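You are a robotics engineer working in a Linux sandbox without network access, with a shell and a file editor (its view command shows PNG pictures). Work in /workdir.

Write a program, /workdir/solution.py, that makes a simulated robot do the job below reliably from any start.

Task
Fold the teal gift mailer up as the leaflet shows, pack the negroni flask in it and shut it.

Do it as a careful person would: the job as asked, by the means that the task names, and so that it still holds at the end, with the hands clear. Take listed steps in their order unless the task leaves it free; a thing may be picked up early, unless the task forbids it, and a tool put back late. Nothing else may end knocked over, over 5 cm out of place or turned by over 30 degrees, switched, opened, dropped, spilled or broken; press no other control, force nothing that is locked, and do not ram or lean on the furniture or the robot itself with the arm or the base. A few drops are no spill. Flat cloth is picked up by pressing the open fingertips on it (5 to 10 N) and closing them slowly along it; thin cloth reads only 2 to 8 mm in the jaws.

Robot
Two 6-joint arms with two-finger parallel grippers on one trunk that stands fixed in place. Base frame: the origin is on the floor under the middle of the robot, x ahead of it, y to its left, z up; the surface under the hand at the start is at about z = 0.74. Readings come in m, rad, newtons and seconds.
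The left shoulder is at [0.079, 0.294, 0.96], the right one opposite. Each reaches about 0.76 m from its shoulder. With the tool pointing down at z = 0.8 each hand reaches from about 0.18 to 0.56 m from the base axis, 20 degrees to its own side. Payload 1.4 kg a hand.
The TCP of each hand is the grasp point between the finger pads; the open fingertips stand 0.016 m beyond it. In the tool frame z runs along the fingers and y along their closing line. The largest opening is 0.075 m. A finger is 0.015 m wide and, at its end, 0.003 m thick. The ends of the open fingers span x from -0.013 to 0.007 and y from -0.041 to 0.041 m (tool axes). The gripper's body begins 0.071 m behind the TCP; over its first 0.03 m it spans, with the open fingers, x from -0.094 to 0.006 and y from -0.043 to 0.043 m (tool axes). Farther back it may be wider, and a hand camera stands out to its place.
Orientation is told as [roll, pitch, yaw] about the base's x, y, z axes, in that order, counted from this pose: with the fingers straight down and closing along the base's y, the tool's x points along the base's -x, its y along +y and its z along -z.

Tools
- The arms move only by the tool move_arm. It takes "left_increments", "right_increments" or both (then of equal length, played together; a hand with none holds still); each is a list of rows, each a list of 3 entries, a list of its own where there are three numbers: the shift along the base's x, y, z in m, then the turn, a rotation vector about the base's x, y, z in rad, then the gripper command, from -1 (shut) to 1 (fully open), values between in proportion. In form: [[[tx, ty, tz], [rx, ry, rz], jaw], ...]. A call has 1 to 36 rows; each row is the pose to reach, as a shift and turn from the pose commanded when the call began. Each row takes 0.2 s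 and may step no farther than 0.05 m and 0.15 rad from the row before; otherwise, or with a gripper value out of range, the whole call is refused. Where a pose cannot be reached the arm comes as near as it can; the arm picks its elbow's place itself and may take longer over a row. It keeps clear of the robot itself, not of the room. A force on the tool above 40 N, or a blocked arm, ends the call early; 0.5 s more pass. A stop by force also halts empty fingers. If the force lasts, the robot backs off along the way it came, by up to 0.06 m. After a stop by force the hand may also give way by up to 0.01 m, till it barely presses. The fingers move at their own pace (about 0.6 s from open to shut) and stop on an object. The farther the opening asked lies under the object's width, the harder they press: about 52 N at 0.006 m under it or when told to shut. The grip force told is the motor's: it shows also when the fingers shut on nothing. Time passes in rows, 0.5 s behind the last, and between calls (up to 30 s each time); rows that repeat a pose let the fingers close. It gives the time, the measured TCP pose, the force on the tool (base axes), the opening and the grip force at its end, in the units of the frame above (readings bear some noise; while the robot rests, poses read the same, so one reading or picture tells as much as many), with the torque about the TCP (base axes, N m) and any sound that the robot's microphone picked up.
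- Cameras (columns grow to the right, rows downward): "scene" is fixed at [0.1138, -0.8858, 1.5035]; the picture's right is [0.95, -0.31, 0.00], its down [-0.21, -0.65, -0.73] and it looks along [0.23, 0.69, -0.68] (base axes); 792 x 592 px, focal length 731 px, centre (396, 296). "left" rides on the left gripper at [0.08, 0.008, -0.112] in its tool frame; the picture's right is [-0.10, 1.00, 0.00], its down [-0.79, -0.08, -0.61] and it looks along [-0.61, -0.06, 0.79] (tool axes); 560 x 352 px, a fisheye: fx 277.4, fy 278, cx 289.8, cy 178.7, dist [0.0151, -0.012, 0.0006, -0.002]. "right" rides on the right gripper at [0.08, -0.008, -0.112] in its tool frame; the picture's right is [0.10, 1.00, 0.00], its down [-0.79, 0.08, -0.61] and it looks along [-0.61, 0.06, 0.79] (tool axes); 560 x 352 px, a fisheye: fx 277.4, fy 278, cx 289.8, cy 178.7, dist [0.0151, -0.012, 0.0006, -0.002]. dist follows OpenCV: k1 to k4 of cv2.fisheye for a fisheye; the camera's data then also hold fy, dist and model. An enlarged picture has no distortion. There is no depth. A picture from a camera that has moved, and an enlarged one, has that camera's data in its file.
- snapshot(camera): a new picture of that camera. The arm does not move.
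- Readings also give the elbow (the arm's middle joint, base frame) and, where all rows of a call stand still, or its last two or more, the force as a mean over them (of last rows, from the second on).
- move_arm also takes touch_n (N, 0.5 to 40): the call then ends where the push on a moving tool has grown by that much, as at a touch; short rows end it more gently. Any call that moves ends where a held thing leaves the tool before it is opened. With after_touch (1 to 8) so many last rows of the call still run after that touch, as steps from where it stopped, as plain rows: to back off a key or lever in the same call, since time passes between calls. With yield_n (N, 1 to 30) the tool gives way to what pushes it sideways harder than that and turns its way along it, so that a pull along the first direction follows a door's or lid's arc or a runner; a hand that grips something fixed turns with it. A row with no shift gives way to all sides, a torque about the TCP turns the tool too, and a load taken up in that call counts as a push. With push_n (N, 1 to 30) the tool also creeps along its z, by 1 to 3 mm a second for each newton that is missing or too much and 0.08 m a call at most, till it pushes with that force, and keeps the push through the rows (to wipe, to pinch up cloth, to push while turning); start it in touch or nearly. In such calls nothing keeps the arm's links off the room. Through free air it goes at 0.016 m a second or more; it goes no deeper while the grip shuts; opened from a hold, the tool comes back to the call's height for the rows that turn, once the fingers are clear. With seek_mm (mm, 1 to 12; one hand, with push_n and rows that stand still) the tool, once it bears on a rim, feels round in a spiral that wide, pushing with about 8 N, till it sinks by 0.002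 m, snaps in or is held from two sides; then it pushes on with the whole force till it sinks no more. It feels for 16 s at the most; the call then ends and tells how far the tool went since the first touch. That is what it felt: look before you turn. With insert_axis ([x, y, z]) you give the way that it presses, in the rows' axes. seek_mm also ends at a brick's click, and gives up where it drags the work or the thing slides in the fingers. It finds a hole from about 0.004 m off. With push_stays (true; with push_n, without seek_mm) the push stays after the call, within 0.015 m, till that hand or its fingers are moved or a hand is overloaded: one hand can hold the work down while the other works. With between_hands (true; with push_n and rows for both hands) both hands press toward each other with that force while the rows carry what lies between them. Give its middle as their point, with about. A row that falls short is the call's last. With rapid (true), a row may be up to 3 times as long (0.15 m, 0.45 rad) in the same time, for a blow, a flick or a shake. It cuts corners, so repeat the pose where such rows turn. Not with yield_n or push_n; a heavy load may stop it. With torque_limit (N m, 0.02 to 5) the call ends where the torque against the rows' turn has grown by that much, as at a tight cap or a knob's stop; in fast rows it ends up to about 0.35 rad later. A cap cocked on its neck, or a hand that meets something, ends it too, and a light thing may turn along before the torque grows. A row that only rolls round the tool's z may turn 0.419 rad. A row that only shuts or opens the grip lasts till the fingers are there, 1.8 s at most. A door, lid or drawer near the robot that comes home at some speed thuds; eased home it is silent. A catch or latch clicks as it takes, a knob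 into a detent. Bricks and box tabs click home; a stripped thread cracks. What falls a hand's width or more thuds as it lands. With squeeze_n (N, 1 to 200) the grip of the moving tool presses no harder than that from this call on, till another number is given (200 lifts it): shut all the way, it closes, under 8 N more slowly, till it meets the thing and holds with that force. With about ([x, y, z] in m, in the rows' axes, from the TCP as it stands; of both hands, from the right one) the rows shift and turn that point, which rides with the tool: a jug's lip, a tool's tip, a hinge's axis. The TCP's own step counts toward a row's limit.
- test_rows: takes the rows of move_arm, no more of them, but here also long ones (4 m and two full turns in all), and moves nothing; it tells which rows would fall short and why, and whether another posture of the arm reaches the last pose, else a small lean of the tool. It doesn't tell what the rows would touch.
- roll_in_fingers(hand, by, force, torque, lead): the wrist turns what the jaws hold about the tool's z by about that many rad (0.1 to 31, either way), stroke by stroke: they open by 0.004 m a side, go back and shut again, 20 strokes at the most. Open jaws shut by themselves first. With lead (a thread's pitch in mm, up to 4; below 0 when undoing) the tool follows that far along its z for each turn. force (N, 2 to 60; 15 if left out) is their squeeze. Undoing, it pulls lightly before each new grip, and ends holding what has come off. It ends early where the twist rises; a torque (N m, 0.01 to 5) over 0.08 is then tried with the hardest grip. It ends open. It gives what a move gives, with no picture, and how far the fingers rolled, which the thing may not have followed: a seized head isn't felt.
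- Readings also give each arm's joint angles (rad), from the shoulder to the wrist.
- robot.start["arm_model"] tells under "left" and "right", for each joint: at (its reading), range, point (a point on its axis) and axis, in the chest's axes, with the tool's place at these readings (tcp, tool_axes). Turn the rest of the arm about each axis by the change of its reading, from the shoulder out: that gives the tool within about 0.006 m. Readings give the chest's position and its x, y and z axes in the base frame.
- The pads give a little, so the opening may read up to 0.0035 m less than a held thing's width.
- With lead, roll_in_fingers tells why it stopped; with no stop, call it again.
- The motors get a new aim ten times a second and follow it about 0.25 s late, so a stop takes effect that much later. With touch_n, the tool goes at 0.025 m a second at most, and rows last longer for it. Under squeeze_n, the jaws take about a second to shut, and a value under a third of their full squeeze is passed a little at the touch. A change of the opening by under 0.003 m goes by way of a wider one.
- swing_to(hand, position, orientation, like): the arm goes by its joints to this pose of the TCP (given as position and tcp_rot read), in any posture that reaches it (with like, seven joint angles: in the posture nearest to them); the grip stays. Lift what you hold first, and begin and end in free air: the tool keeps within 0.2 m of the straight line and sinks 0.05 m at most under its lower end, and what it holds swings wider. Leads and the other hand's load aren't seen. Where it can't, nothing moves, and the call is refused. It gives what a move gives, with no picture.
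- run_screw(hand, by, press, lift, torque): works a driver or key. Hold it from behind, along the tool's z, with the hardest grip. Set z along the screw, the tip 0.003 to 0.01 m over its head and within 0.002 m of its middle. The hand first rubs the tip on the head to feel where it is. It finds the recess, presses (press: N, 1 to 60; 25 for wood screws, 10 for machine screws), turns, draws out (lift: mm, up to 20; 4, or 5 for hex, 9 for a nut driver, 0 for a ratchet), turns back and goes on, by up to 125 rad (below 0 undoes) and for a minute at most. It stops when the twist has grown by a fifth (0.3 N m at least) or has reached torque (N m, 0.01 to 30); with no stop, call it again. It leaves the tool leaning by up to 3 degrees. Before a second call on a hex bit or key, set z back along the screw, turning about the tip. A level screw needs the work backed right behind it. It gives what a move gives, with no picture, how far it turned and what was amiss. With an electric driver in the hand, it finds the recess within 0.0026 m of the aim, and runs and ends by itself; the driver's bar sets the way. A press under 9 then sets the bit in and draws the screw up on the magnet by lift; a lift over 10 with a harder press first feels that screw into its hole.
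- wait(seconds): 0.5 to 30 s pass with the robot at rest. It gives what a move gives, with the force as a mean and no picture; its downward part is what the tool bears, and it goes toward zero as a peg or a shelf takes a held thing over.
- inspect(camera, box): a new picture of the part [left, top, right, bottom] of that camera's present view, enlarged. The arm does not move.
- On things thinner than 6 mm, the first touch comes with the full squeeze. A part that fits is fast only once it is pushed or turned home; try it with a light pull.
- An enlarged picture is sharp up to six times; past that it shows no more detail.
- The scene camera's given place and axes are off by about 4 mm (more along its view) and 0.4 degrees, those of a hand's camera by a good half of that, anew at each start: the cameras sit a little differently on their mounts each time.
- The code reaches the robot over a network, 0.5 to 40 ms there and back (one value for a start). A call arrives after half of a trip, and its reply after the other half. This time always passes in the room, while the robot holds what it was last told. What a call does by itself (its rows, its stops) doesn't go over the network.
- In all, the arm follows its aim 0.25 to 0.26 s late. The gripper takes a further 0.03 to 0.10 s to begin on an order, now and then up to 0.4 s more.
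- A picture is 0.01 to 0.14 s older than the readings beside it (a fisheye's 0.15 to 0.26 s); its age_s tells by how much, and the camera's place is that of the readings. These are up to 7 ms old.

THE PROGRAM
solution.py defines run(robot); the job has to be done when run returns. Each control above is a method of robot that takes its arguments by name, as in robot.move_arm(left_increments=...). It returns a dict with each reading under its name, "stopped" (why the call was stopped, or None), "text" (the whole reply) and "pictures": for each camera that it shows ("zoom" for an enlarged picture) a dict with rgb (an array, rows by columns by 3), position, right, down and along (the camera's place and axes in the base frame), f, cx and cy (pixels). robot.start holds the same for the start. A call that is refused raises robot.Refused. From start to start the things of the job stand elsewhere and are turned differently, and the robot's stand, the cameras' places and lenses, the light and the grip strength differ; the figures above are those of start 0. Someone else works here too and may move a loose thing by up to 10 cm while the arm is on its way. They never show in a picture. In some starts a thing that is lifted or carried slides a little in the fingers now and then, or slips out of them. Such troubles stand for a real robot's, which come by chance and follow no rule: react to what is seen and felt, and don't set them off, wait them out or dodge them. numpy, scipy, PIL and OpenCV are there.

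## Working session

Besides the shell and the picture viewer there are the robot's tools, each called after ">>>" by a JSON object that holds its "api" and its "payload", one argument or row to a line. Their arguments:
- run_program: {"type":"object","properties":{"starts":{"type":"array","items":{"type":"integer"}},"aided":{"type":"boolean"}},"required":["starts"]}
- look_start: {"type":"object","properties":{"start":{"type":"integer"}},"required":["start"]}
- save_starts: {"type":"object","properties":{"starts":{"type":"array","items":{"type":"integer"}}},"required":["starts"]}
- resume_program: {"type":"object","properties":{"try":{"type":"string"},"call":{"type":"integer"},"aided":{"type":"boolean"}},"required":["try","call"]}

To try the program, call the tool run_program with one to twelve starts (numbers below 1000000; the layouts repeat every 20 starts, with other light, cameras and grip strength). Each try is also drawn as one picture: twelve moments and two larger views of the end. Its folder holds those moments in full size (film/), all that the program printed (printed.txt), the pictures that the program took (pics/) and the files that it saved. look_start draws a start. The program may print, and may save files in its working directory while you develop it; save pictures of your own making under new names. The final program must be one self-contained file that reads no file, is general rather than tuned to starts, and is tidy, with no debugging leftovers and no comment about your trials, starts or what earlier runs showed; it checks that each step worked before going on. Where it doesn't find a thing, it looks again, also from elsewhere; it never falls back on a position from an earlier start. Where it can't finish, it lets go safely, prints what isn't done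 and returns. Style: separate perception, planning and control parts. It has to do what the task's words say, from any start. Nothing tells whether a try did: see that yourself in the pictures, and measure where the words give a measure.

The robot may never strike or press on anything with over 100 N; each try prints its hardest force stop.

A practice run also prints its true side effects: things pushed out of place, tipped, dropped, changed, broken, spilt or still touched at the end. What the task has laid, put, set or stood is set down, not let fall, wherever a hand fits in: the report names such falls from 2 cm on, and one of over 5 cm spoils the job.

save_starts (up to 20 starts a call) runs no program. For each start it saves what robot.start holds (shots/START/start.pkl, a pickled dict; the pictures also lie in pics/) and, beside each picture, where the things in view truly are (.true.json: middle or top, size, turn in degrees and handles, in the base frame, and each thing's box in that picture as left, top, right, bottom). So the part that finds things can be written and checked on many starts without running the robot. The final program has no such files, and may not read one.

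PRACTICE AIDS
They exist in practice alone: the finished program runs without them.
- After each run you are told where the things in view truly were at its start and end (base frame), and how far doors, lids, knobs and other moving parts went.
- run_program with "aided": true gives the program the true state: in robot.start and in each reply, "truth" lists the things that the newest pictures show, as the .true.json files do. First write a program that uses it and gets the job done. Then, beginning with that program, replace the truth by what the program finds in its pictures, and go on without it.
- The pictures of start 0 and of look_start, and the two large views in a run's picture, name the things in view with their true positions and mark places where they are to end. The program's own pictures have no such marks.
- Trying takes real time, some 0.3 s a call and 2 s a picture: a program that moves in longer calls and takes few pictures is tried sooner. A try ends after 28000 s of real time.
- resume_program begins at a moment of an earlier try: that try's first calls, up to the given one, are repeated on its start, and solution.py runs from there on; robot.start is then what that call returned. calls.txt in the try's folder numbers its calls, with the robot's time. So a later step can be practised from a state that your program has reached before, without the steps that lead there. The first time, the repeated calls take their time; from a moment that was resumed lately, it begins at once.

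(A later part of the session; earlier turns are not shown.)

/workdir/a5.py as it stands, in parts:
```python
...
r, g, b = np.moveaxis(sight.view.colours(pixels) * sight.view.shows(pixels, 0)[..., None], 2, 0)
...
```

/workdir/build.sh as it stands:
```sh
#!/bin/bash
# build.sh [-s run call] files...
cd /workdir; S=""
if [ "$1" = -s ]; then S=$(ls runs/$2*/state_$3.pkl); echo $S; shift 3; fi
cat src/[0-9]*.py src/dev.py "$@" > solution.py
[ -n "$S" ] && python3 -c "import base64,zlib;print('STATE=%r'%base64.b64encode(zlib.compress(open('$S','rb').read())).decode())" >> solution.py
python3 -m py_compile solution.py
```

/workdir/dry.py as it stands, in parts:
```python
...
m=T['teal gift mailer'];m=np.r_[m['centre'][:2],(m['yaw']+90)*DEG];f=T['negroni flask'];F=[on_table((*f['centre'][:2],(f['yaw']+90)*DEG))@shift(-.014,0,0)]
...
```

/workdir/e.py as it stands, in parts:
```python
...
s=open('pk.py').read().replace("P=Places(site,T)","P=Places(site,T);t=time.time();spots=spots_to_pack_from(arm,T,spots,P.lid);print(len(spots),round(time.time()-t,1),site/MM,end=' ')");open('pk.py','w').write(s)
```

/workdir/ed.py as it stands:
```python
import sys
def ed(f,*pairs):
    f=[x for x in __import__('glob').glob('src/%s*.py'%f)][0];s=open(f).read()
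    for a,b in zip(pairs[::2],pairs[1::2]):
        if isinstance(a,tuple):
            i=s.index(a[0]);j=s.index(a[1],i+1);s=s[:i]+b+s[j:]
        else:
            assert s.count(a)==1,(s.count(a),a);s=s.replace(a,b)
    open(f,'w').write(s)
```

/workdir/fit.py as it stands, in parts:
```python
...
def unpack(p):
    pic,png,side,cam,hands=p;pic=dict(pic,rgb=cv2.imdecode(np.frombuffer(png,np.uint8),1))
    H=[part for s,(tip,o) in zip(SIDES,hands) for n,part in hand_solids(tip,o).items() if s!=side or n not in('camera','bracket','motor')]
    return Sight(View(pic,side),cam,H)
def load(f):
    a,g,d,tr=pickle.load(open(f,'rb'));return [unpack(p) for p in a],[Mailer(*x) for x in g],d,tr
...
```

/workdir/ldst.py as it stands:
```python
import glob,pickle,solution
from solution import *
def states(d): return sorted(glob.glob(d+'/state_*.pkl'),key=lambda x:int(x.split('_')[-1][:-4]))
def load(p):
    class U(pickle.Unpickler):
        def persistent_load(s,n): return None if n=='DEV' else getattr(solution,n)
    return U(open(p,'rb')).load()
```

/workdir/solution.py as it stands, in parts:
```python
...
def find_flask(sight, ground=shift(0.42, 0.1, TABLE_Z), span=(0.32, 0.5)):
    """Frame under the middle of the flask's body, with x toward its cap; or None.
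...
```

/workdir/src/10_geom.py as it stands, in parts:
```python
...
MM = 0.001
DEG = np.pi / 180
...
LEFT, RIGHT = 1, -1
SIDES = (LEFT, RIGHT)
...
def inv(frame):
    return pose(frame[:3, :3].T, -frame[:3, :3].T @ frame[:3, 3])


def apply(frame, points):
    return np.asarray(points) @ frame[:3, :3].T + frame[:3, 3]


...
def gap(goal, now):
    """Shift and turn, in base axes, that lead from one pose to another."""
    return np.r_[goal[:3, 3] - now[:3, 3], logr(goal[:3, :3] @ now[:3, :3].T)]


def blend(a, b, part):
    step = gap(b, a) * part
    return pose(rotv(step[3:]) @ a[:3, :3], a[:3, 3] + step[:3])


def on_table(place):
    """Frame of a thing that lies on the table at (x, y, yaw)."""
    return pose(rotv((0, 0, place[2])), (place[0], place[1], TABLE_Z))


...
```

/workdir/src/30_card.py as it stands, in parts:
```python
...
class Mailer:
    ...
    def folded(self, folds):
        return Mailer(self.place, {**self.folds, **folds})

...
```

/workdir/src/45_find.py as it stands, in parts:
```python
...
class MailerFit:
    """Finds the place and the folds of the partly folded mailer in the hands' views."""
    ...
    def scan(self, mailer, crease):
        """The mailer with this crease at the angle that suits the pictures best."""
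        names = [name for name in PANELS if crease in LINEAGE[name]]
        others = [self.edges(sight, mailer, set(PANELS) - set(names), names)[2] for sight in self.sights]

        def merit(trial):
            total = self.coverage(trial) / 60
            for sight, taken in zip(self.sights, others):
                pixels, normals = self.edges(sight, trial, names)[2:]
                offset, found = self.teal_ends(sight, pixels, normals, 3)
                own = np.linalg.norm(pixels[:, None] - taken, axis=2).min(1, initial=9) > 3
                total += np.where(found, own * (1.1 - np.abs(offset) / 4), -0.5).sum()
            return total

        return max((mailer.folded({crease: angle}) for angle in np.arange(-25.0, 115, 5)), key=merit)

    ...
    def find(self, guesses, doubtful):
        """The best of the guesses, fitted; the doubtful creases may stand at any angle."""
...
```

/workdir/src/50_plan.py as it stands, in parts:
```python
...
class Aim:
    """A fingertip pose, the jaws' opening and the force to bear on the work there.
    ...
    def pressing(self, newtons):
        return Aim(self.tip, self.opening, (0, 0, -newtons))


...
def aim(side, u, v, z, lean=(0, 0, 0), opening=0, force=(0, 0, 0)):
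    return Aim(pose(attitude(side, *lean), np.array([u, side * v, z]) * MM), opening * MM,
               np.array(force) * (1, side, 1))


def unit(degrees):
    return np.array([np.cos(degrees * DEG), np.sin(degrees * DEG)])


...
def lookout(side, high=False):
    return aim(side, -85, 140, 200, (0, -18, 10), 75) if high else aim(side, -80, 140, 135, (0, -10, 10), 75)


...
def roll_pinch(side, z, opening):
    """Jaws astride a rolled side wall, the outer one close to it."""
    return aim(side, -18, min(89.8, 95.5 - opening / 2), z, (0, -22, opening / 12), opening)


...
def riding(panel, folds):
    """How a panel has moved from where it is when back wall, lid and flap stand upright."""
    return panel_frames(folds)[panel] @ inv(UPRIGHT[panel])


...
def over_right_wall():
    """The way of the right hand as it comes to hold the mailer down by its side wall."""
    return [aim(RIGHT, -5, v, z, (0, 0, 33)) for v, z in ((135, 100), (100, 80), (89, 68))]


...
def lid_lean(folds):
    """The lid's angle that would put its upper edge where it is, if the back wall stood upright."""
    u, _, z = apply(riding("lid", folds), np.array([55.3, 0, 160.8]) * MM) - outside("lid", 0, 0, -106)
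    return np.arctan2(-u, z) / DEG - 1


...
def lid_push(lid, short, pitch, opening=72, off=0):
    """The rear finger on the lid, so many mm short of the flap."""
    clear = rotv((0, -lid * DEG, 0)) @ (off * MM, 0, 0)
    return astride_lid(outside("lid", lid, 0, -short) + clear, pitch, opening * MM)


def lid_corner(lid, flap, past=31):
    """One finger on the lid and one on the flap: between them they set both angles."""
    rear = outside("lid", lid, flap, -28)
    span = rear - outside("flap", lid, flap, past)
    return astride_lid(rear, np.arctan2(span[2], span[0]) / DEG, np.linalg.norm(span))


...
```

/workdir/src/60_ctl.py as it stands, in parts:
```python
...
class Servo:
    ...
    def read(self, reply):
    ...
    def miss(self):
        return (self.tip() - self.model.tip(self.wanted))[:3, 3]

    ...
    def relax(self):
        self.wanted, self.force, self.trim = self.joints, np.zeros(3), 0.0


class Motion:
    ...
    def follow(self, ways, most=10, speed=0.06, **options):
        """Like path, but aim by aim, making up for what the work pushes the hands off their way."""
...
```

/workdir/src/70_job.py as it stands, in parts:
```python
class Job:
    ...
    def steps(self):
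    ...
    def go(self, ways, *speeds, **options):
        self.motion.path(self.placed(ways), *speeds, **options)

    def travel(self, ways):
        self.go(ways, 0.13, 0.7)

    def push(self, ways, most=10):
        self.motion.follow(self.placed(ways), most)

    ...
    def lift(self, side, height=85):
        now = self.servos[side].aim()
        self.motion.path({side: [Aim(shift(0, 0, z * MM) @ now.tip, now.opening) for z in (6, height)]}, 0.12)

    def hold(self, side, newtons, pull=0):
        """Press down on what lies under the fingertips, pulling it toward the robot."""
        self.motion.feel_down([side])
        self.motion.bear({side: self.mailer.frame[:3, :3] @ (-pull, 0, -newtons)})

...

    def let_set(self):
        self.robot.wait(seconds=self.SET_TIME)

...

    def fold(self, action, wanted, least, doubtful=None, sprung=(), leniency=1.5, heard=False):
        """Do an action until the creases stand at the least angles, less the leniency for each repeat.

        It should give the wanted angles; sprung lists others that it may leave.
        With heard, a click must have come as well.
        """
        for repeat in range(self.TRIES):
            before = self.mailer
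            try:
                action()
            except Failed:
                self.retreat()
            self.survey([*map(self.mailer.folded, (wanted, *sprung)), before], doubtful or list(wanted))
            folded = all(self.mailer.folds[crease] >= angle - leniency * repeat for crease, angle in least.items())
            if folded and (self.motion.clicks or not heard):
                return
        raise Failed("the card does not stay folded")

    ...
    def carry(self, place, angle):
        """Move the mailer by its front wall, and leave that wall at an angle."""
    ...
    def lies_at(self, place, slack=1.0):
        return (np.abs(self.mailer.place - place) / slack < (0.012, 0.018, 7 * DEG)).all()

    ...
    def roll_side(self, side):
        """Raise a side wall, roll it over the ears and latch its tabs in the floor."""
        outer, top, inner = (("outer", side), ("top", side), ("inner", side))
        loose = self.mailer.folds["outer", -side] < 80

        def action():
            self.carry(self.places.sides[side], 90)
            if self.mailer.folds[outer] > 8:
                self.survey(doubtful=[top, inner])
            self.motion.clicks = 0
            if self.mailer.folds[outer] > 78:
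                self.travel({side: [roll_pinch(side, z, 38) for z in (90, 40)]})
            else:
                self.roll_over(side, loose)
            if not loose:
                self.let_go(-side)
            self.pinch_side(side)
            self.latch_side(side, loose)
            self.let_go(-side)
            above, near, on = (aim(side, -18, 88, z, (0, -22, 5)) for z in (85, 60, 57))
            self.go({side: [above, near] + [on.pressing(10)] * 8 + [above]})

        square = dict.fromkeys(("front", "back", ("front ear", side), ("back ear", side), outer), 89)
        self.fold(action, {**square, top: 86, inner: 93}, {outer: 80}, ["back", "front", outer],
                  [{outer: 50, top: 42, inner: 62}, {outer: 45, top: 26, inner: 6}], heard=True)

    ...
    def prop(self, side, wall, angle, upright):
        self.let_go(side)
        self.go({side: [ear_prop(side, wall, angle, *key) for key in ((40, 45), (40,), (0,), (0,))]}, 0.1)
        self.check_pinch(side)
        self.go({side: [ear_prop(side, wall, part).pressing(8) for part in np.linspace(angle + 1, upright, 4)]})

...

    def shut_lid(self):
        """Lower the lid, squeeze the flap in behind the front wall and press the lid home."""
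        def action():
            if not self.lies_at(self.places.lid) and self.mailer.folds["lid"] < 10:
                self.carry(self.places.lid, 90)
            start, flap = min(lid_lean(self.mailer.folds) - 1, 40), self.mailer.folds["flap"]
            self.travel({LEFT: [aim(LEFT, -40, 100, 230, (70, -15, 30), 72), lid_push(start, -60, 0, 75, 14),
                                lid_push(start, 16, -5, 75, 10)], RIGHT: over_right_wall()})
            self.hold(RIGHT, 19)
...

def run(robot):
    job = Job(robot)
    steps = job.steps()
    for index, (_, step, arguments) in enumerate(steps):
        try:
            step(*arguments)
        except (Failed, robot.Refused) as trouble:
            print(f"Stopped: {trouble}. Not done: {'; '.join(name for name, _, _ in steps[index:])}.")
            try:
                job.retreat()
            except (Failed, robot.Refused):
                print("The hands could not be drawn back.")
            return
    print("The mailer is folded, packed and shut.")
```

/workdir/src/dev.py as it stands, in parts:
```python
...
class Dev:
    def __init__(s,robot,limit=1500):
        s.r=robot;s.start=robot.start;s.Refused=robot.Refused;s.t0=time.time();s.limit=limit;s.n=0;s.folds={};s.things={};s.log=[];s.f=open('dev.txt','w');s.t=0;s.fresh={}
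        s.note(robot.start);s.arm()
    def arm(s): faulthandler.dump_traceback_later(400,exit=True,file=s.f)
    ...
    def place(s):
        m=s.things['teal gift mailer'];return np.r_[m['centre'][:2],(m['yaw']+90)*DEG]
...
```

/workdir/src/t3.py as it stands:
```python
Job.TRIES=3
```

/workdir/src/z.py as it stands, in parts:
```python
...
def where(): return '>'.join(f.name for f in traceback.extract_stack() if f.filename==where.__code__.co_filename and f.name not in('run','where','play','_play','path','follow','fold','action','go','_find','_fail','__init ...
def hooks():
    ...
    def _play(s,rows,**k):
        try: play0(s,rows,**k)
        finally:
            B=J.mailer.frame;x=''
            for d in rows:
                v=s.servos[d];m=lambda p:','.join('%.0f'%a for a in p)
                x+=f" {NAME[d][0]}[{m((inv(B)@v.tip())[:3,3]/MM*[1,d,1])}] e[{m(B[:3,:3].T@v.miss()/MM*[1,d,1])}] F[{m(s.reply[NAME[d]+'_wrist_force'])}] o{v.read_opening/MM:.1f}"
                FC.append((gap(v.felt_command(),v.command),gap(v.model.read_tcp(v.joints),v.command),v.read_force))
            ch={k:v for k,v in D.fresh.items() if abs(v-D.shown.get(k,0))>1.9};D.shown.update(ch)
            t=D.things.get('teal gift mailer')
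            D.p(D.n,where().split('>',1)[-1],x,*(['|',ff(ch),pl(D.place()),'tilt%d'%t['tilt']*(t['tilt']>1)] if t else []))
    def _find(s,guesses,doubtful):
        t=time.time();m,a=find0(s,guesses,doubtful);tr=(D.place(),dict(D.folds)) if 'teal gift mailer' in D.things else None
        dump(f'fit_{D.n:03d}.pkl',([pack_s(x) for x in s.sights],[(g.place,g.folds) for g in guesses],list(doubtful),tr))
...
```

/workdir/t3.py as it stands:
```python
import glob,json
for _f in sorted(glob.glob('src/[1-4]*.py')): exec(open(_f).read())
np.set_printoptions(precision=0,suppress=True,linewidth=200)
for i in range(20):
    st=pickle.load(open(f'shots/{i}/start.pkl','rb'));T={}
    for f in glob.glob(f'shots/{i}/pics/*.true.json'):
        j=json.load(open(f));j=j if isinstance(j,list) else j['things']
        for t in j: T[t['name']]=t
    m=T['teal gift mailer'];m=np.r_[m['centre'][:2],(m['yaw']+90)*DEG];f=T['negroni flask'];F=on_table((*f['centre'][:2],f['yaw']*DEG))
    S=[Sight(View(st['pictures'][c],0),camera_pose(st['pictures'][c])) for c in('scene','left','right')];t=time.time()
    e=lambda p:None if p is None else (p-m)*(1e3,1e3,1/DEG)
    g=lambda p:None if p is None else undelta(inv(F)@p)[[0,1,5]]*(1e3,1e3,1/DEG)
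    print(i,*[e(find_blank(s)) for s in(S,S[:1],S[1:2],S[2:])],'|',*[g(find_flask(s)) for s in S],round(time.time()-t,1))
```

```bash
cd /workdir && awk '/#### step 15/{f=1} f' runs/087_start39/dev.txt | grep -v -E 'hold>|!!|survey|travel|true' | cut -c1-100 | sed 's/ ([0-9,.-]*) $//' | sed -n 5,20p; grep '## cal' runs/088*/dev.txt | awk 'NR%4==0' | cut -c1-130; for d in runs/088*; do echo $d $(grep -o ' a=[0-9.]*' $d/dev.txt | cut -c5- | head -30); done; cat fit.py; ls runs/088_start48/pics | tail -4; python3 - <<'E'
import pickle,cv2,numpy as np
S=pickle.load(open('runs/088_start48/fit_089.pkl','rb'))[0]
cv2.imwrite('v.png',np.hstack([cv2.imdecode(np.frombuffer(s[1],np.uint8),1)[...,::-1] for s in S]))
E
```

```text
460 push  l[-28,-31,141] e[2,-1,2] F[1,2,3] o72.2 | lid=30
461 push  l[-38,-33,126] e[1,-3,1] F[1,0,3] o72.2 | Rwing=89 lid=43
462 shut_lid  l[-27,-32,117] e[1,-2,1] F[1,1,-0] o52.3 | flap=68
463 push  l[-30,-31,114] e[-3,-1,1] F[3,-1,1] o48.4 | flap=74 lid=46
464 push  l[-27,-29,108] e[-3,1,-0] F[1,-0,1] o41.7 | flap=90
465 push  l[-28,-29,103] e[-7,1,-3] F[0,-0,2] o35.9 | flap=99 lid=52
466 push  l[-20,-30,105] e[0,-0,1] F[-3,2,1] o33.9 | flap=116 lid=46
467 push  l[-21,-30,103] e[1,-0,1] F[-1,-1,3] o33.9 | 
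468 push  l[-24,-30,98] e[1,-0,0] F[-3,2,6] o33.9 | lid=50
469 push  l[-27,-30,92] e[1,-0,2] F[-3,1,5] o33.9 | lid=54
470 push  l[-30,-31,84] e[1,-1,1] F[-4,1,5] o33.9 | lid=60
471 push  l[-31,-31,79] e[3,-1,3] F[-3,1,7] o33.9 | lid=63
473 push  l[-28,-33,82] e[8,-3,9] F[-3,1,0] o32.8 | flap=123
474 push  l[-29,-34,83] e[12,-4,10] F[0,-1,2] o37.4 | flap=115
475 push  l[-53,-29,72] e[-0,1,1] F[0,1,2] o55.0 | flap=70 lid=77 Lwing=88
476 push  l[-58,-29,66] e[4,1,3] F[2,2,3] o65.9 | flap=67 lid=80
runs/088_start40/dev.txt:## cal 15 [1 4 2 1 3 3 3 0 3 3 3 6 9 6 1 3 5 7 3 9 3 4] (398,48,-1.0)
runs/088_start41/dev.txt:## cal 15 [4 4 3 1 5 3 0 5 5 4 3 5 7 2 3 6 5 6 4 3 3] (398,49,-0.1)
runs/088_start44/dev.txt:## cal 13 [   1    4    2    2    2    3    2    1    3    3    4   11   11    2    1    1    5    7 1940
runs/088_start46/dev.txt:## cal 15 [ 0  5  6  4  2  3  3  1  4  5  5  6  6  8  2  2 10 16  8  6  4  6] (397,47,-0.8)
runs/088_start48/dev.txt:## cal 15 [2 5 5 2 1 3 2 0 2 1 5 4 9 7 2 2 5 8 3 4 5 3] (390,41,-1.4)
runs/088_start50/dev.txt:## cal 15 [1 4 5 4 2 4 5 1 2 7 6 6 8 6 2 2 7 9 6 5 4 8] (397,42,-1.4)
runs/088_start51/dev.txt:## cal 15 [ 1  7  6  3  4  4  2  0  1  1  6  6  7 13  1  3  8  7  5  8  2  4] (389,39,-1.9)
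runs/088_start53/dev.txt:## cal 15 [ 1  8  5  1  2  2 10  1  3  6  5  5  6  5  1  2  9  9  4  7  3  5] (394,42,-1.0)
runs/088_start55/dev.txt:## cal 15 [ 2  3  5  4  3 11  5  2  5  5  4  5  6  7  3  2  7 11  8  5  4  4] (398,42,1.1)
runs/088_start58/dev.txt:## cal 15 [1 8 7 5 4 6 6 1 1 5 5 7 7 7 1 7 7 9 6 4 2 7] (426,-51,-2.6)
runs/088_start40 .82 .81 .85 .83 .88 .89 .89 .95 .93 .91 .93 .85 .84 .90 .88 .88 .93 .90 .90 .91 .83 .85 .81 .82 .80 .87 .84 .73
runs/088_start41 .90 .77 .82 .84 .82 .88 .87 .92 .94 .90 .89 .84 .71 .90 .84 .86 .93 .92 .86 .90 .77 .78 .81 .77 .76 .85
runs/088_start44 .92 .56 .57 .84 .87 .89 .85 .97 .97 .87 .92 .86 .86 .89 .88 .86 .92 .90 .88 .88 .87 .88
runs/088_start46 .88 .57 .59 .84 .84 .88 .87 .89 .94 .87 .92 .84 .87 .89 .86 .80 .83 .85 .81 .86 .85
runs/088_start48 .53 .54 .53 .52 .53 .56
runs/088_start50 .85 .45 .45 .84 .88 .87 .95 .95 .91 .92 .85 .83 .87 .88 .87 .92 .91 .89 .90 .81 .83 .81 .79
runs/088_start51 .87 .84 .83 .89 .83 .91 .93 .90 .92 .78 .85 .89 .85 .79 .84 .87 .81 .83 .85
runs/088_start53 .87 .80 .75 .84 .86 .89 .90 .92 .96 .91 .92 .87 .88 .88 .89 .90 .92 .91 .88 .88 .82 .85 .84 .80 .84
runs/088_start55 .90 .46 .47 .84 .82 .88 .86 .90 .94 .95 .80 .94 .84 .87 .90 .88 .87 .87 .87 .87 .88 .88 .87
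runs/088_start58 .88 .87 .83 .84 .78 .69 .86 .89 .88 .90 .85 .80 .90 .84 .61 .83 .86 .69 .81 .85
import solution as S, sys, glob
from solution import *
def unpack(p):
    pic,png,side,cam,hands=p;pic=dict(pic,rgb=cv2.imdecode(np.frombuffer(png,np.uint8),1))
    H=[part for s,(tip,o) in zip(SIDES,hands) for n,part in hand_solids(tip,o).items() if s!=side or n not in('camera','bracket','motor')]
    return Sight(View(pic,side),cam,H)
def load(f):
    a,g,d,tr=pickle.load(open(f,'rb'));return [unpack(p) for p in a],[Mailer(*x) for x in g],d,tr
def draw(F,m,z=2):
    out=[]
    for s in F.sights:
        im=cv2.resize(np.uint8(s.view.rgb)[...,::-1],None,fx=z,fy=z,interpolation=cv2.INTER_CUBIC)
        _,_,px,n=F.edges(s,m,PANELS);off,fo=F.teal_ends(s,px,n,3)
        for p,o,f in zip(px,off,fo): cv2.circle(im,tuple(np.int32((p+.5)*z)),1,(0,255,255) if f and abs(o)<1.5 else (0,0,255),-1)
        out.append(im)
    return out
if __name__=='__main__':
    ims=[]
    for pat in sys.argv[1:]:
        for f in sorted(glob.glob('runs/'+pat+'.pkl')):
            s,g,d,tr=load(f);F=MailerFit(s);t=time.time();m,a=F.find(g,d);t=time.time()-t
            bad={k:v for k,v in tr[1].items() if abs(v-m.folds[k])>6} if tr else {k:0 for k in d}
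            if bad or a<.7: print(f[5:-4],'a=%.2f %.1fs'%(a,t),' '.join('%s %.0f/%.0f'%(nm(k),m.folds[k],v) for k,v in bad.items()))
            if len(ims)<4: ims+=draw(F,m)
    ims=[i[:560,110:1010] for i in ims];ims+=[ims[0]*0]*(len(ims)%2)
    cv2.imwrite('pics/m.png',np.vstack([np.hstack(ims[i:i+2]) for i in range(0,len(ims),2)]))
111_right.json
111_right.png
112_scene.json
112_scene.png
```

View /workdir/v.png

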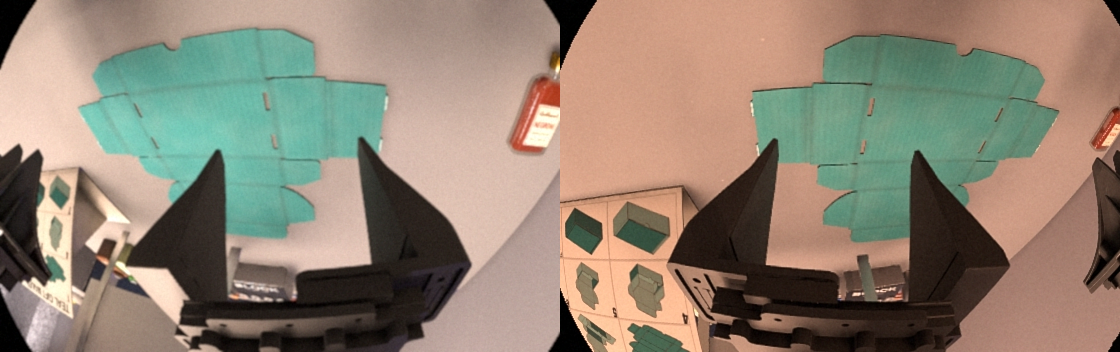

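```bash
cd /workdir && sed -n 1,62p src/40_see.py; grep -n 'teal\|rgb\|colours' src/40_see.py src/45_find.py | sed -n 1,50p | cut -c1-170 | grep -v '^src/40_see.py:[0-5]\?[0-9]:'; sed -n '/^def find_flask/,/^class Table/p' src/45_find.py | head -30
```

```text
# =============================================================================
# Perception
# =============================================================================

class View:
    """A picture with its lens; side is the hand that took it, or 0 for the scene camera."""

    def __init__(self, picture, side, joints=None):
        self.picture, self.side, self.joints = picture, side, joints
        self.rgb = np.asarray(picture["rgb"], np.float32)
        self.height, self.width = self.rgb.shape[:2]

    def project(self, points):
        """Pixels of points given in the camera's frame."""
        lens = self.picture
        if lens.get("model") == "fisheye":
            off = np.hypot(points[:, 0], points[:, 1]) + 1e-12
            angle = np.arctan2(off, points[:, 2])
            gain = angle * np.polyval(np.r_[lens["dist"][::-1], 1], np.minimum(angle, 1.4) ** 2) / off
        else:
            gain = 1 / np.maximum(points[:, 2], 1e-3)
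        return np.c_[points[:, 0] * gain * lens["f"] + lens["cx"] - 0.5,
                     points[:, 1] * gain * lens.get("fy", lens["f"]) + lens["cy"] - 0.5]

    def shows(self, pixels, border=4):
        return ((pixels > border) & (pixels < np.array([self.width, self.height]) - 1 - border)).all(-1)

    def colours(self, pixels):
        pixels = np.float32(pixels)
        return cv2.remap(self.rgb, pixels[..., 0], pixels[..., 1], cv2.INTER_LINEAR,
                         borderMode=cv2.BORDER_REPLICATE)

    def edge_normals(self, points, along, out):
        """Pixels of points on edges, and the unit ways across the edges."""
        pixels = self.project(points)
        tangent = self.project(points + 1e-4 * along) - pixels
        normals = np.c_[tangent[:, 1], -tangent[:, 0]] / (np.linalg.norm(tangent, axis=1)[:, None] + 1e-12)
        outward = ((self.project(points + 1e-4 * out) - pixels) * normals).sum(1)
        return pixels, normals * np.where(outward < 0, -1, 1)[:, None]


def tealness(rgb):
    return (rgb[..., 1] + rgb[..., 2]) / 2 - rgb[..., 0]


def is_teal(rgb):
    return (tealness(rgb) > 0.22 * rgb[..., 1] + 4) & (rgb[..., 1] > 0.85 * rgb[..., 2])


def peaks(strength, steps):
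    """Index, place and height of the highest value in each row."""
    rows = np.arange(len(strength))
    best = strength.argmax(1).clip(1, len(steps) - 2)
    a, b, c = (strength[rows, best + i] for i in (-1, 0, 1))
    fine = (0.5 * (a - c) / np.minimum(a - 2 * b + c, -1e-6)).clip(-1, 1)
    return best, steps[best] + fine * (steps[1] - steps[0]), b


def slopes(function, at, step=1e-6):
    """A vector function's value and its Jacobian."""
    value = function(at)
    return value, np.array([function(at + step * unit) - value for unit in np.eye(len(at))]).T / step
src/40_see.py:66:    """Fit the flat blank's frame, as the camera sees it, to the rim of the teal.
src/40_see.py:75:        strip = view.colours(pixels[:, None] + normals[:, None] * steps[:, None])
src/40_see.py:76:        teal, light = cv2.GaussianBlur(tealness(strip), (7, 1), 1.4), strip.mean(2)
src/40_see.py:77:        best, offset, height = peaks((np.roll(teal, 2, 1) - np.roll(teal, -2, 1))[:, 16:-16], steps[16:-16])
src/45_find.py:13:        smooth = cv2.GaussianBlur(view.rgb, (0, 0), 0.7)
src/45_find.py:16:        self.teal = np.float32(np.where(is_teal(smooth), 1, np.where(bright, -1, -0.3)) * self.clear)
src/45_find.py:51:    teal = sum(cv2.remap(np.maximum(sight.teal, -0.5), sight.from_above(grid, shift(0, 0, TABLE_Z)), None,
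src/45_find.py:59:        _, score, _, cell = cv2.minMaxLoc(cv2.filter2D(teal, -1, shape, borderType=cv2.BORDER_CONSTANT))
src/45_find.py:97:    r, g, b = np.moveaxis(sight.view.colours(pixels) * sight.view.shows(pixels, 0)[..., None], 2, 0)
src/45_find.py:128:            light = cv2.GaussianBlur(np.log(sight.view.rgb.mean(2) + 20), (0, 0), 1)
src/45_find.py:170:            mask = np.zeros(sight.teal.shape, np.uint8)
src/45_find.py:173:            total += cv2.mean(sight.teal, mask)[0] * cv2.countNonZero(mask)
src/45_find.py:177:        """Move the mailer over the table to where it covers the teal best."""
src/45_find.py:192:        """The points of these panels' edges at which the teal should be seen to end.
src/45_find.py:194:        Gives for each its panel, its place on it, its pixel and the way out of the teal.
src/45_find.py:226:    def teal_ends(sight, pixels, normals, reach):
src/45_find.py:227:        """How far along each normal the teal ends, and whether it does so within reach."""
src/45_find.py:231:        strip = sum(sight.view.colours((pixels + k * normals[:, ::-1] * (1, -1))[:, None]
src/45_find.py:234:        teal = tealness(strip)
src/45_find.py:235:        share = teal / (strip.mean(2) + 8)
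src/45_find.py:238:        drop = np.roll(teal, 2, 1) - np.roll(teal, -2, 1)
src/45_find.py:251:                offset, found = self.teal_ends(sight, pixels, normals, 3)
src/45_find.py:267:                offset, found = self.teal_ends(sight, pixels, normals, reach)
def find_flask(sight, ground=shift(0.42, 0.1, TABLE_Z), span=(0.32, 0.5)):
    """Frame under the middle of the flask's body, with x toward its cap; or None.

    The flask is sought lying on the xy plane of the frame `ground`, within the span.
    """
    grid = Grid((-span[0], span[0]), (-span[1], span[1]), 0.0015)
    pixels = sight.from_above(grid, ground @ shift(0, 0, FLASK_HEIGHT / 2))
    r, g, b = np.moveaxis(sight.view.colours(pixels) * sight.view.shows(pixels, 0)[..., None], 2, 0)
    red = (r > 1.7 * g + 6) & (g < 1.9 * b + 8)
    gold = grid.spot(np.argwhere((g > 1.7 * b + 6) & (r < 1.8 * g) & (r > 0.8 * g))[:, ::-1])
    patches = []
    for bridge in (25, 45):
        count, labels = cv2.connectedComponents(cv2.dilate(np.uint8(red), np.ones((bridge, bridge), np.uint8)))
        patches += [np.float32(np.argwhere(red & (labels == label))[:, ::-1]) for label in range(1, count)]
    patches = sorted((np.float32(grid.spot(cells)) for cells in patches if len(cells) > 0.0003 / grid.step ** 2),
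                     key=len, reverse=True)
    for measure in (flask_by_body, flask_by_cap):
        for patch in patches:
            place = measure(patch, gold)
            if place is not None:
                return ground @ pose(rotv((0, 0, place[2])), (*place[:2], 0))
    return None


class Table:
```

```bash
cd /workdir && cp solution.py old_sol.py && python3 - <<'E'
import pickle,cv2,numpy as np,glob
R=[]
for d in sorted(glob.glob('runs/08[478]_*')):
    fs=sorted(glob.glob(d+'/fit_*.pkl'))
    for f in fs[:1]+fs[-1:]:
        for s in pickle.load(open(f,'rb'))[0]:
            rgb=np.float32(cv2.imdecode(np.frombuffer(s[1],np.uint8),1))[::4,::4].reshape(-1,3)
            p=rgb[(rgb.min(1)>70)&(rgb.max(1)<250)&(rgb[:,0]>.8*rgb[:,1])]
            R.append(np.r_[np.median(p/p[:,1:2],0),len(p)])
R=np.array(R);print(np.round(np.percentile(R,[0,5,25,50,75,95,100],axis=0),2))
E
cat fl.py
```

```text
[[1.03000e+00 1.00000e+00 8.40000e-01 2.90500e+03]
 [1.05000e+00 1.00000e+00 8.80000e-01 5.58575e+03]
 [1.08000e+00 1.00000e+00 9.10000e-01 6.30975e+03]
 [1.10000e+00 1.00000e+00 9.20000e-01 7.03950e+03]
 [1.12000e+00 1.00000e+00 9.40000e-01 7.60075e+03]
 [1.15000e+00 1.00000e+00 9.80000e-01 8.61825e+03]
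 [1.32000e+00 1.00000e+00 1.00000e+00 8.73100e+03]]
from fit import *
ims=[]
for f in sys.argv[1:]:
    p,a=pickle.load(open('runs/'+f+'.pkl','rb'));s=unpack(p);r,g,b=np.moveaxis(s.view.rgb,2,0);x=find_flask(s,*a);print(None if x is None else np.r_[x[:2,3]/MM,np.arctan2(x[1,0],x[0,0])/DEG])
    red = (r > 1.8 * g + 8) & (g < 2.2 * b + 10);gold=(g > 1.7 * b + 6) & (r < 1.8 * g) & (r > 0.8 * g)
    im=np.uint8(s.view.rgb);m=im//3;m[red]=(255,0,0);m[gold]=(255,255,0);ims.append(np.hstack([im,m])[:260])
cv2.imwrite('pics/m.png',np.vstack(ims)[...,::-1])
```

```bash
cd /workdir && grep -A1 -B1 'leant' runs/088_start53/dev.txt | cut -c1-150; cat > e.py <<'E'
from ed import ed
ed('40','''class View:
''','''def without_cast(rgb):
    """The picture, tinted so that the table, which fills most of it, is always the same warm grey."""
    sample = rgb[::4, ::4].reshape(-1, 3)
    plain = sample[(sample.min(1) > 50) & (sample.max(1) < 250) & (sample[:, 0] > 0.8 * sample[:, 1])]
    if len(plain) < 0.1 * len(sample):
        return rgb
    return np.minimum(rgb * np.float32((1.08, 1, 0.93) / np.median(plain / plain[:, 1:2], axis=0)), 255)


class View:
''','self.rgb = np.asarray(picture["rgb"], np.float32)','self.rgb = without_cast(np.asarray(picture["rgb"], np.float32))')
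ed('60','''            chunk = steps[:36]
''','''            steps = self.split(steps)
            chunk = steps[:36]
''',
'''        """For each row, each hand's command and opening; long rows are split."""''','''        """For each row, each hand's command and opening."""''',
'[servo.command] * (count + 1) for','[servo.command] * count for',
'poses[s][1:], openings[s] =','poses[s], openings[s] =',
('        steps = []\n        for i in range(count):','    def increments'),'''        return [{s: (poses[s][i], openings[s][i]) for s in SIDES} for i in range(count)]

    def split(self, steps):
        """These steps, with more between them where one is longer than a row may be."""
        short, last = [], {s: servo.command for s, servo in self.servos.items()}
        for step in steps:
            gaps = np.array([gap(step[s][0], last[s]) for s in SIDES])
            parts = 1 + int(max(np.linalg.norm(gaps[:, :3], axis=1).max() / 0.049,
                                np.linalg.norm(gaps[:, 3:], axis=1).max() / 0.148))
            short += [{s: (blend(last[s], step[s][0], (k + 1) / parts), step[s][1]) for s in SIDES}
                      for k in range(parts)]
            last = {s: step[s][0] for s in SIDES}
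        return short

''',('    def ease_off','    def slide'),'')
ed('50','''(25, 36, 37, 42), (52, 40, 37, 34),
            (70, 45, 36, 25, 18), (86, 50, 36, 15, 36),''','''(25, 38, 32, 42), (50, 44, 30, 34),
            (70, 45, 32, 25, 18), (86, 50, 34, 15, 36),''',
'''UPRIGHT = panel_frames''','''def back_wall_opened(mailer, angle):
    """The motion, in the base frame, of an upright back wall that leans out by this angle."""
    return mailer.frame @ riding("back", {"back": 90 - angle}) @ inv(mailer.frame)


UPRIGHT = panel_frames''',
('def flap_pinch','    spot = apply(riding("flap"'),'''def flap_pinch(angle, pitch, opening, newtons=0, off=0, lid=-3):
    spot = np.r_[54, (15, 196) + off * unit(60)] * MM
''')
ed('70',('            above, near, on = (aim(side, -18, 88','        square = '),'''            self.seat_side(side)

''','''            self.prop(-side, "back", 74, 92)
''','''            self.prop(-side, "back", 74, 92)
            self.ease_back_wall(-side, 4)
''','''    def roll_over(''','''    def ease_back_wall(self, side, angle):
        """Let the propped back wall lean out a little: the side wall's top would catch on its edge."""
        tip = back_wall_opened(self.mailer, angle) @ self.servos[side].tip()
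        self.servos[side].relax()
        self.motion.follow({side: [Aim(tip)] * 2}, 3)

    def roll_over(''',
'''click; a back wall that leant inward would be in the way."""''','''click."""''',
('            if loose and wipe < 3:','            self.go({side: [roll_pinch(side, 10, 0)] * 5}'),'''            if loose and wipe:
                self.ease_back_wall(-side, 3 if wipe < 3 else -9)
''',
'''    # ---- the lid ----
''','''    def seat_side(self, side):
        """Press the latched wall's top level."""
        self.travel({side: [aim(side, u, 89, z, (90, -6, 6)) for u, z in ((-25, 90), (-14, 64))]})
        self.hold(side, 15)
        self.robot.wait(seconds=1)
        self.lift(side, 35)

    # ---- the lid ----
''',
('''            self.robot.wait(seconds=2)
            for angle, pitch''','            self.travel({LEFT: [aim(LEFT, -55, 110, 200'),'''            self.let_set()
            self.let_set()
            self.go({LEFT: [flap_pinch(62, 57, *key) for key in ((0,), (34,), (34, 0, 40))]})
''','''{"flap": 66}, {"flap": 57}, sprung=[{"flap": 42}])''','''{"flap": 55}, {"flap": 45}, sprung=[{"flap": 35}])''',
'''(58, 116), (63, 114),
                    (68, 112, 29), (72, 108, 24))''','''(58, 115), (63, 112),
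                    (68, 107, 29), (72, 102, 26))''','lid_corner(73, 107, 23)','lid_corner(73, 102, 25)')
E
python3 e.py && ./build.sh && (python3 dry.py 6 9 99 2>&1 | cut -c1-200| tail -12 > d6.txt & python3 fit.py '088_start48/fit_0*' '088_start40/fit_4[6-9]*' '088_start40/fit_5*' '088_start4[14]/fit_[24]*' '088_start58/fit_[12]*' ; wait; cat d6.txt)
```

```text
345 lay_flask_in>set_flask_down>feel_down  l[1,10,21] e[3,-4,3] F[0,0,1] o56.7 |  (383,74,1.0) 
  !! 346 move_arm ['the left forearm leant on something, up to 5 N']
346 lay_flask_in>set_flask_down>feel_down  l[4,9,20] e[6,-6,5] F[-1,1,2] o56.7 |  (383,74,1.0) 
  !! 347 move_arm ['the left forearm leant on something, up to 6 N']
347 lay_flask_in>set_flask_down>feel_down  l[6,7,18] e[8,-7,6] F[-2,0,2] o56.7 |  (383,74,1.0) 
  !! 348 move_arm ['the left forearm leant on something, up to 8 N']
348 lay_flask_in>set_flask_down>feel_down  l[8,6,17] e[10,-8,8] F[-1,-1,11] o56.7 | lid=-3.4 (383,74,1.0) 
088_start40/fit_466 a=0.83 2.2s Linner 93/99 Ltop 88/80 lid 108/84 flap 75/92
088_start40/fit_496 a=0.85 2.4s Linner 93/99 Ltop 89/80 lid 106/85 flap 75/90
088_start40/fit_526 a=0.74 2.7s Linner 93/99 Ltop 89/80 flap 70/90
088_start41/fit_252 a=0.90 0.4s Linner 13/0 Ltop 10/22
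088_start41/fit_286 a=0.84 2.6s Linner 93/99
088_start41/fit_405 a=0.78 0.8s lid 7/1 Ltop 88/81 Rtop 88/80
088_start41/fit_423 a=0.76 0.7s back 77/83 lid 9/-0 Ltop 89/81 Rtop 88/80
088_start41/fit_461 a=0.87 2.2s lid 103/93 Ltop 89/81 Rinner 93/87 flap 80/87
088_start44/fit_256 a=0.89 0.4s Linner 15/6 Ltop 15/22
088_start44/fit_299 a=0.88 2.2s Linner 93/101 Ltop 86/78
088_start44/fit_410 a=0.89 2.2s Linner 93/100 Ltop 88/79 Rtop 20/29 Rinner 15/3
088_start58/fit_137 a=0.68 1.5s 
088_start58/fit_162 a=0.84 1.4s Rwing -5/1
088_start58/fit_168 a=0.87 0.8s Rwing -5/1
088_start58/fit_235 a=0.77 0.8s Rfear 75/82
088_start58/fit_252 a=0.90 0.4s Rfear 75/82 Linner 16/9
  take pitch 0 roll 0
9 200 self.travel({side: [aim(side, u, 89, z, (90, -6, 6)) for u,  [(WW, 48)]
10 209 self.travel({side: [aim(side, -25, 200, 110, (0, -16, 15), 3 [(((1, (finger, 1, 2)), (wing, 1)), 3), (((1, (finger, 1, 2)), lid), 4)]
10 256 self.travel({side: [aim(side, u, 89, z, (90, -6, 6)) for u,  [(((-1, (finger, -1, 2)), flap), 4)]
10 260 self.play({s: [Aim(None, goal.opening, joints=ends[s] * part [(((finger, -1, 3), (finger, 1, 2)), 9)]
  take pitch -20 roll 0
12 279 self.go(wing_turn(side, self.mailer, place, zip(angles, np.l [((camera, plate), 14)]
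14 297 self.travel({LEFT: [aim(LEFT, -55, 110, 200, (60, -25, 25),  [(((-1, (finger, -1, 0)), (outer, -1)), 2), (((-1, (finger, -1, 0)), (top, -1)), 2)]
15 323 self.lift(RIGHT, 60) [(((-1, (finger, -1, 0)), (outer, -1)), 2), (((-1, (finger, -1, 0)), (top, -1)), 2)]
dry done 6 324 550 [0. 0. 0.] [378.1  84.5] -93 [(90, 480), (180, -181)]
```

```bash
cd /workdir && cat > e.py <<'E'
from ed import ed
ed('45','''        return max((mailer.folded({crease: angle}) for angle in np.arange(-25.0, 115, 5)), key=merit)''',
'''        angles = np.arange(-25.0, 91 if crease == "lid" else 115, 5)
        return max((mailer.folded({crease: angle}) for angle in angles), key=merit)''')
ed('70','''for u, z in ((-25, 90), (-14, 64))]})''','''for u, z in ((-35, 90), (-16, 64))],
                     -side: [lookout(-side)]})''')
s=open('src/dev.py').read().replace("        s.fresh={}\n        for t","        s.fresh={};s.seen={t['name'][17:]:t for t in o.get('truth') or []}\n        for t");open('src/dev.py','w').write(s)
s=open('src/z.py').read().replace("            t=D.things.get('teal gift mailer')\n","""            t=D.things.get('teal gift mailer')
            if t and 'roll_side' in where():
                x+=' B'+'/'.join('%.0f'%(90+np.arctan2(.054-p[0],p[2])/DEG) for n in('back wall','lid','right lid wing','left lid wing') if n in D.seen for p in [apply(inv(on_table(D.place())),np.array(D.seen[n]['centre']))])
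""");open('src/z.py','w').write(s)
E
python3 e.py && ./build.sh && (python3 dry.py 6 9 10 2>&1 | cut -c1-200| tail -12 > d6.txt & python3 - <<'E'
from fit import *
import ldst
print([k for k in ldst.load(ldst.states('runs/088_start41')[-1])[3]['teal gift mailer lid']])
for f in ['088_start40/fit_466','088_start40/fit_496','088_start40/fit_526','088_start41/fit_461','088_start53/fit_449',sorted(glob.glob('runs/087_start25/fit*'))[-1][5:-4]]+[x[5:-4] for x in sorted(glob.glob('runs/087_start39/fit*'))[-3:]]:
    s,g,d,tr=load('runs/'+f+'.pkl');F=MailerFit(s);m,a=F.find(g,d);m2,a2=F.find(g[:1],())
    print(f,'%.2f %.2f'%(a,a2),[(k,round(m.folds[k]),round(m2.folds[k]),round(tr[1][k])) for k in d])
E
wait; cat d6.txt)
```

```text
['name', 'centre', 'moves', 'axis', 'pivot', 'now', 'shut_open']
088_start40/fit_466 0.81 0.45 [('back', 86, 77, 86), ('lid', 85, 8, 84), ('flap', 71, 77, 92)]
088_start40/fit_496 0.81 0.86 [('back', 85, 85, 85), ('lid', 86, 107, 85), ('flap', 68, 75, 90)]
088_start40/fit_526 0.74 0.76 [('back', 85, 85, 85), ('lid', 86, 86, 85), ('flap', 70, 71, 90)]
088_start41/fit_461 0.85 0.49 [('back', 91, 77, 90), ('lid', 91, 9, 93), ('flap', 100, 56, 87)]
088_start53/fit_449 0.81 0.53 [('back', 91, 79, 89), ('lid', 92, 6, 94), ('flap', 83, 65, 85)]
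087_start25/fit_439 0.75 0.46 [('back', 94, 75, 91), ('lid', 86, 15, 91), ('flap', 86, 60, 88)]
087_start39/fit_484 0.66 0.35 [('back', 95, 76, 91), ('lid', 47, 13, 52), ('flap', 69, 60, 56)]
087_start39/fit_513 0.66 0.67 [('back', 94, 95, 91), ('lid', 52, 51, 54), ('flap', 38, 67, 45)]
087_start39/fit_543 0.71 0.65 [('back', 86, 88, 91), ('lid', 48, 47, 41), ('flap', 50, 44, 55)]
  take pitch 0 roll 0
10 209 self.travel({side: [aim(side, -25, 200, 110, (0, -16, 15), 3 [(((1, (finger, 1, 2)), (wing, 1)), 3), (((1, (finger, 1, 2)), lid), 4)]
dry done 6 260 437 [0. 0. 0.] [535. 380.] 30 [(90, 480), (180, -181)]
```

```bash
cd /workdir && cat > flt.py <<'E'
from fit import *
import solution as S
wc=S.without_cast;n=0
for f in sorted(glob.glob('runs/088*/flask*.pkl'))[int(sys.argv[1])::2]:
    p,a=pickle.load(open(f,'rb'));r=[]
    for w in(lambda x:x,wc):
        S.without_cast=w;x=find_flask(unpack(p),*a);r.append(None if x is None else np.r_[x[:2,3]/MM,np.arctan2(x[1,0],x[0,0])/DEG])
    n+=1
    if (r[0] is None)!=(r[1] is None) or (r[0] is not None and np.abs(r[0]-r[1]).max()>3): print(f,*r)
print(n)
E
(python3 flt.py 0 > a.txt & python3 flt.py 1 > b.txt; wait; cat a.txt b.txt)
```

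```text
runs/088_start40/flask_009_-1.pkl [469.8 347.7 175.5] None
29
28
```

```bash
cd /workdir && cat > e.py <<'E'
from ed import ed
ed('70',('    def fold(self','        for repeat in'),'''    def fold(self, action, wanted, least, doubtful=None, sprung=(), confirmed=lambda: True):
        """Do an action until the creases stand at the least angles, a little less for each repeat.

        It should give the wanted angles; sprung lists others that it may leave.
        """
''','angle - leniency * repeat','angle - 1.5 * repeat','(self.motion.clicks or not heard)','confirmed()',
'inner: 6}], heard=True)','inner: 6}], lambda: self.motion.clicks)',
('    def shut_lid','def run(robot)'),'''    def tuck_flap(self, start):
        """Lower the lid from this lean and squeeze the flap in behind the front wall."""
        self.push({LEFT: [lid_push(*key) for key in ((-6, 17, -6), (5, 17, -8), (20, 17, -12), (35, 19, -16),
                                                     (47, 24, -18)) if key[0] > start]}, 6)
        self.go({LEFT: [lid_corner(47, np.clip(self.mailer.folds["flap"], 45, 75))]})
        self.push({LEFT: [lid_corner(*key) for key in ((47, 75), (47, 95), (47, 110), (49, 116), (53, 116), (58, 115),
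                                                       (63, 112), (68, 107, 29), (72, 102, 26))]}, 8)
        for _ in range(3):
            if self.servos[LEFT].miss()[2] > 0.003:
                self.push({LEFT: [lid_corner(73, 102, 25)]}, 11)
        self.push({LEFT: [lid_push(76, 26, 17, 37)]}, 7)

    def shut_lid(self):
        """Tuck the flap in and press the lid home; it stays down only with the flap inside."""
        def action():
            if not self.lies_at(self.places.lid) and self.mailer.folds["lid"] < 20:
                self.carry(self.places.lid, 90)
            lean = lid_lean(self.mailer.folds)
            start = min(lean - 1, 40)
            self.travel({LEFT: [aim(LEFT, -40, 100, 230, (70, -15, 30), 72), lid_push(start, -60, 0, 75, 14),
                                lid_push(start, 16, -5, 75, 10)], RIGHT: over_right_wall()})
            self.hold(RIGHT, 19)
            try:
                if lean < 72:
                    self.tuck_flap(start)
                self.push({LEFT: [lid_push(80, 24, 6, 52), lid_push(85, 22, 5, 66), lid_push(88, 22, 10),
                                  lid_push(90, 22, 10).pressing(10)]}, 7)
            except Failed:
                self.servos[LEFT].relax()
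                self.lift(LEFT, 125)
                raise
            self.let_set(2)
            self.go({LEFT: [lid_push(90, 22, 10, off=10), lid_push(90, 22, 10, off=90)]})
            self.lift(RIGHT, 60)

        self.fold(action, {"back": 91, "lid": 91, "flap": 88}, {"lid": 80},
                  confirmed=lambda: self.mailer.folds["back"] + self.mailer.folds["lid"] > 175.5)


''','''    def let_set(self):
        self.robot.wait(seconds=self.SET_TIME)''','''    def let_set(self, times=1):
        self.robot.wait(seconds=times * self.SET_TIME)''')
s=open('src/70_job.py').read().replace("self.let_set()\n            self.let_set()","self.let_set(2)");open('src/70_job.py','w').write(s)
E
python3 e.py && ./build.sh && python3 dry.py 6 13 99 2>&1 | cut -c1-200| tail -5; ./build.sh src/z.py src/t3.py
```

```text
  take pitch 0 roll 0
  take pitch -20 roll 0
14 297 self.travel({LEFT: [aim(LEFT, -55, 110, 200, (60, -25, 25),  [(((-1, (finger, -1, 0)), (outer, -1)), 2), (((-1, (finger, -1, 0)), (top, -1)), 2)]
15 322 self.lift(RIGHT, 60) [(((-1, (finger, -1, 0)), (outer, -1)), 2), (((-1, (finger, -1, 0)), (top, -1)), 2)]
dry done 6 323 550 [0. 0. 0.] [378.1  84.5] -93 [(90, 480), (180, -181)]
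```

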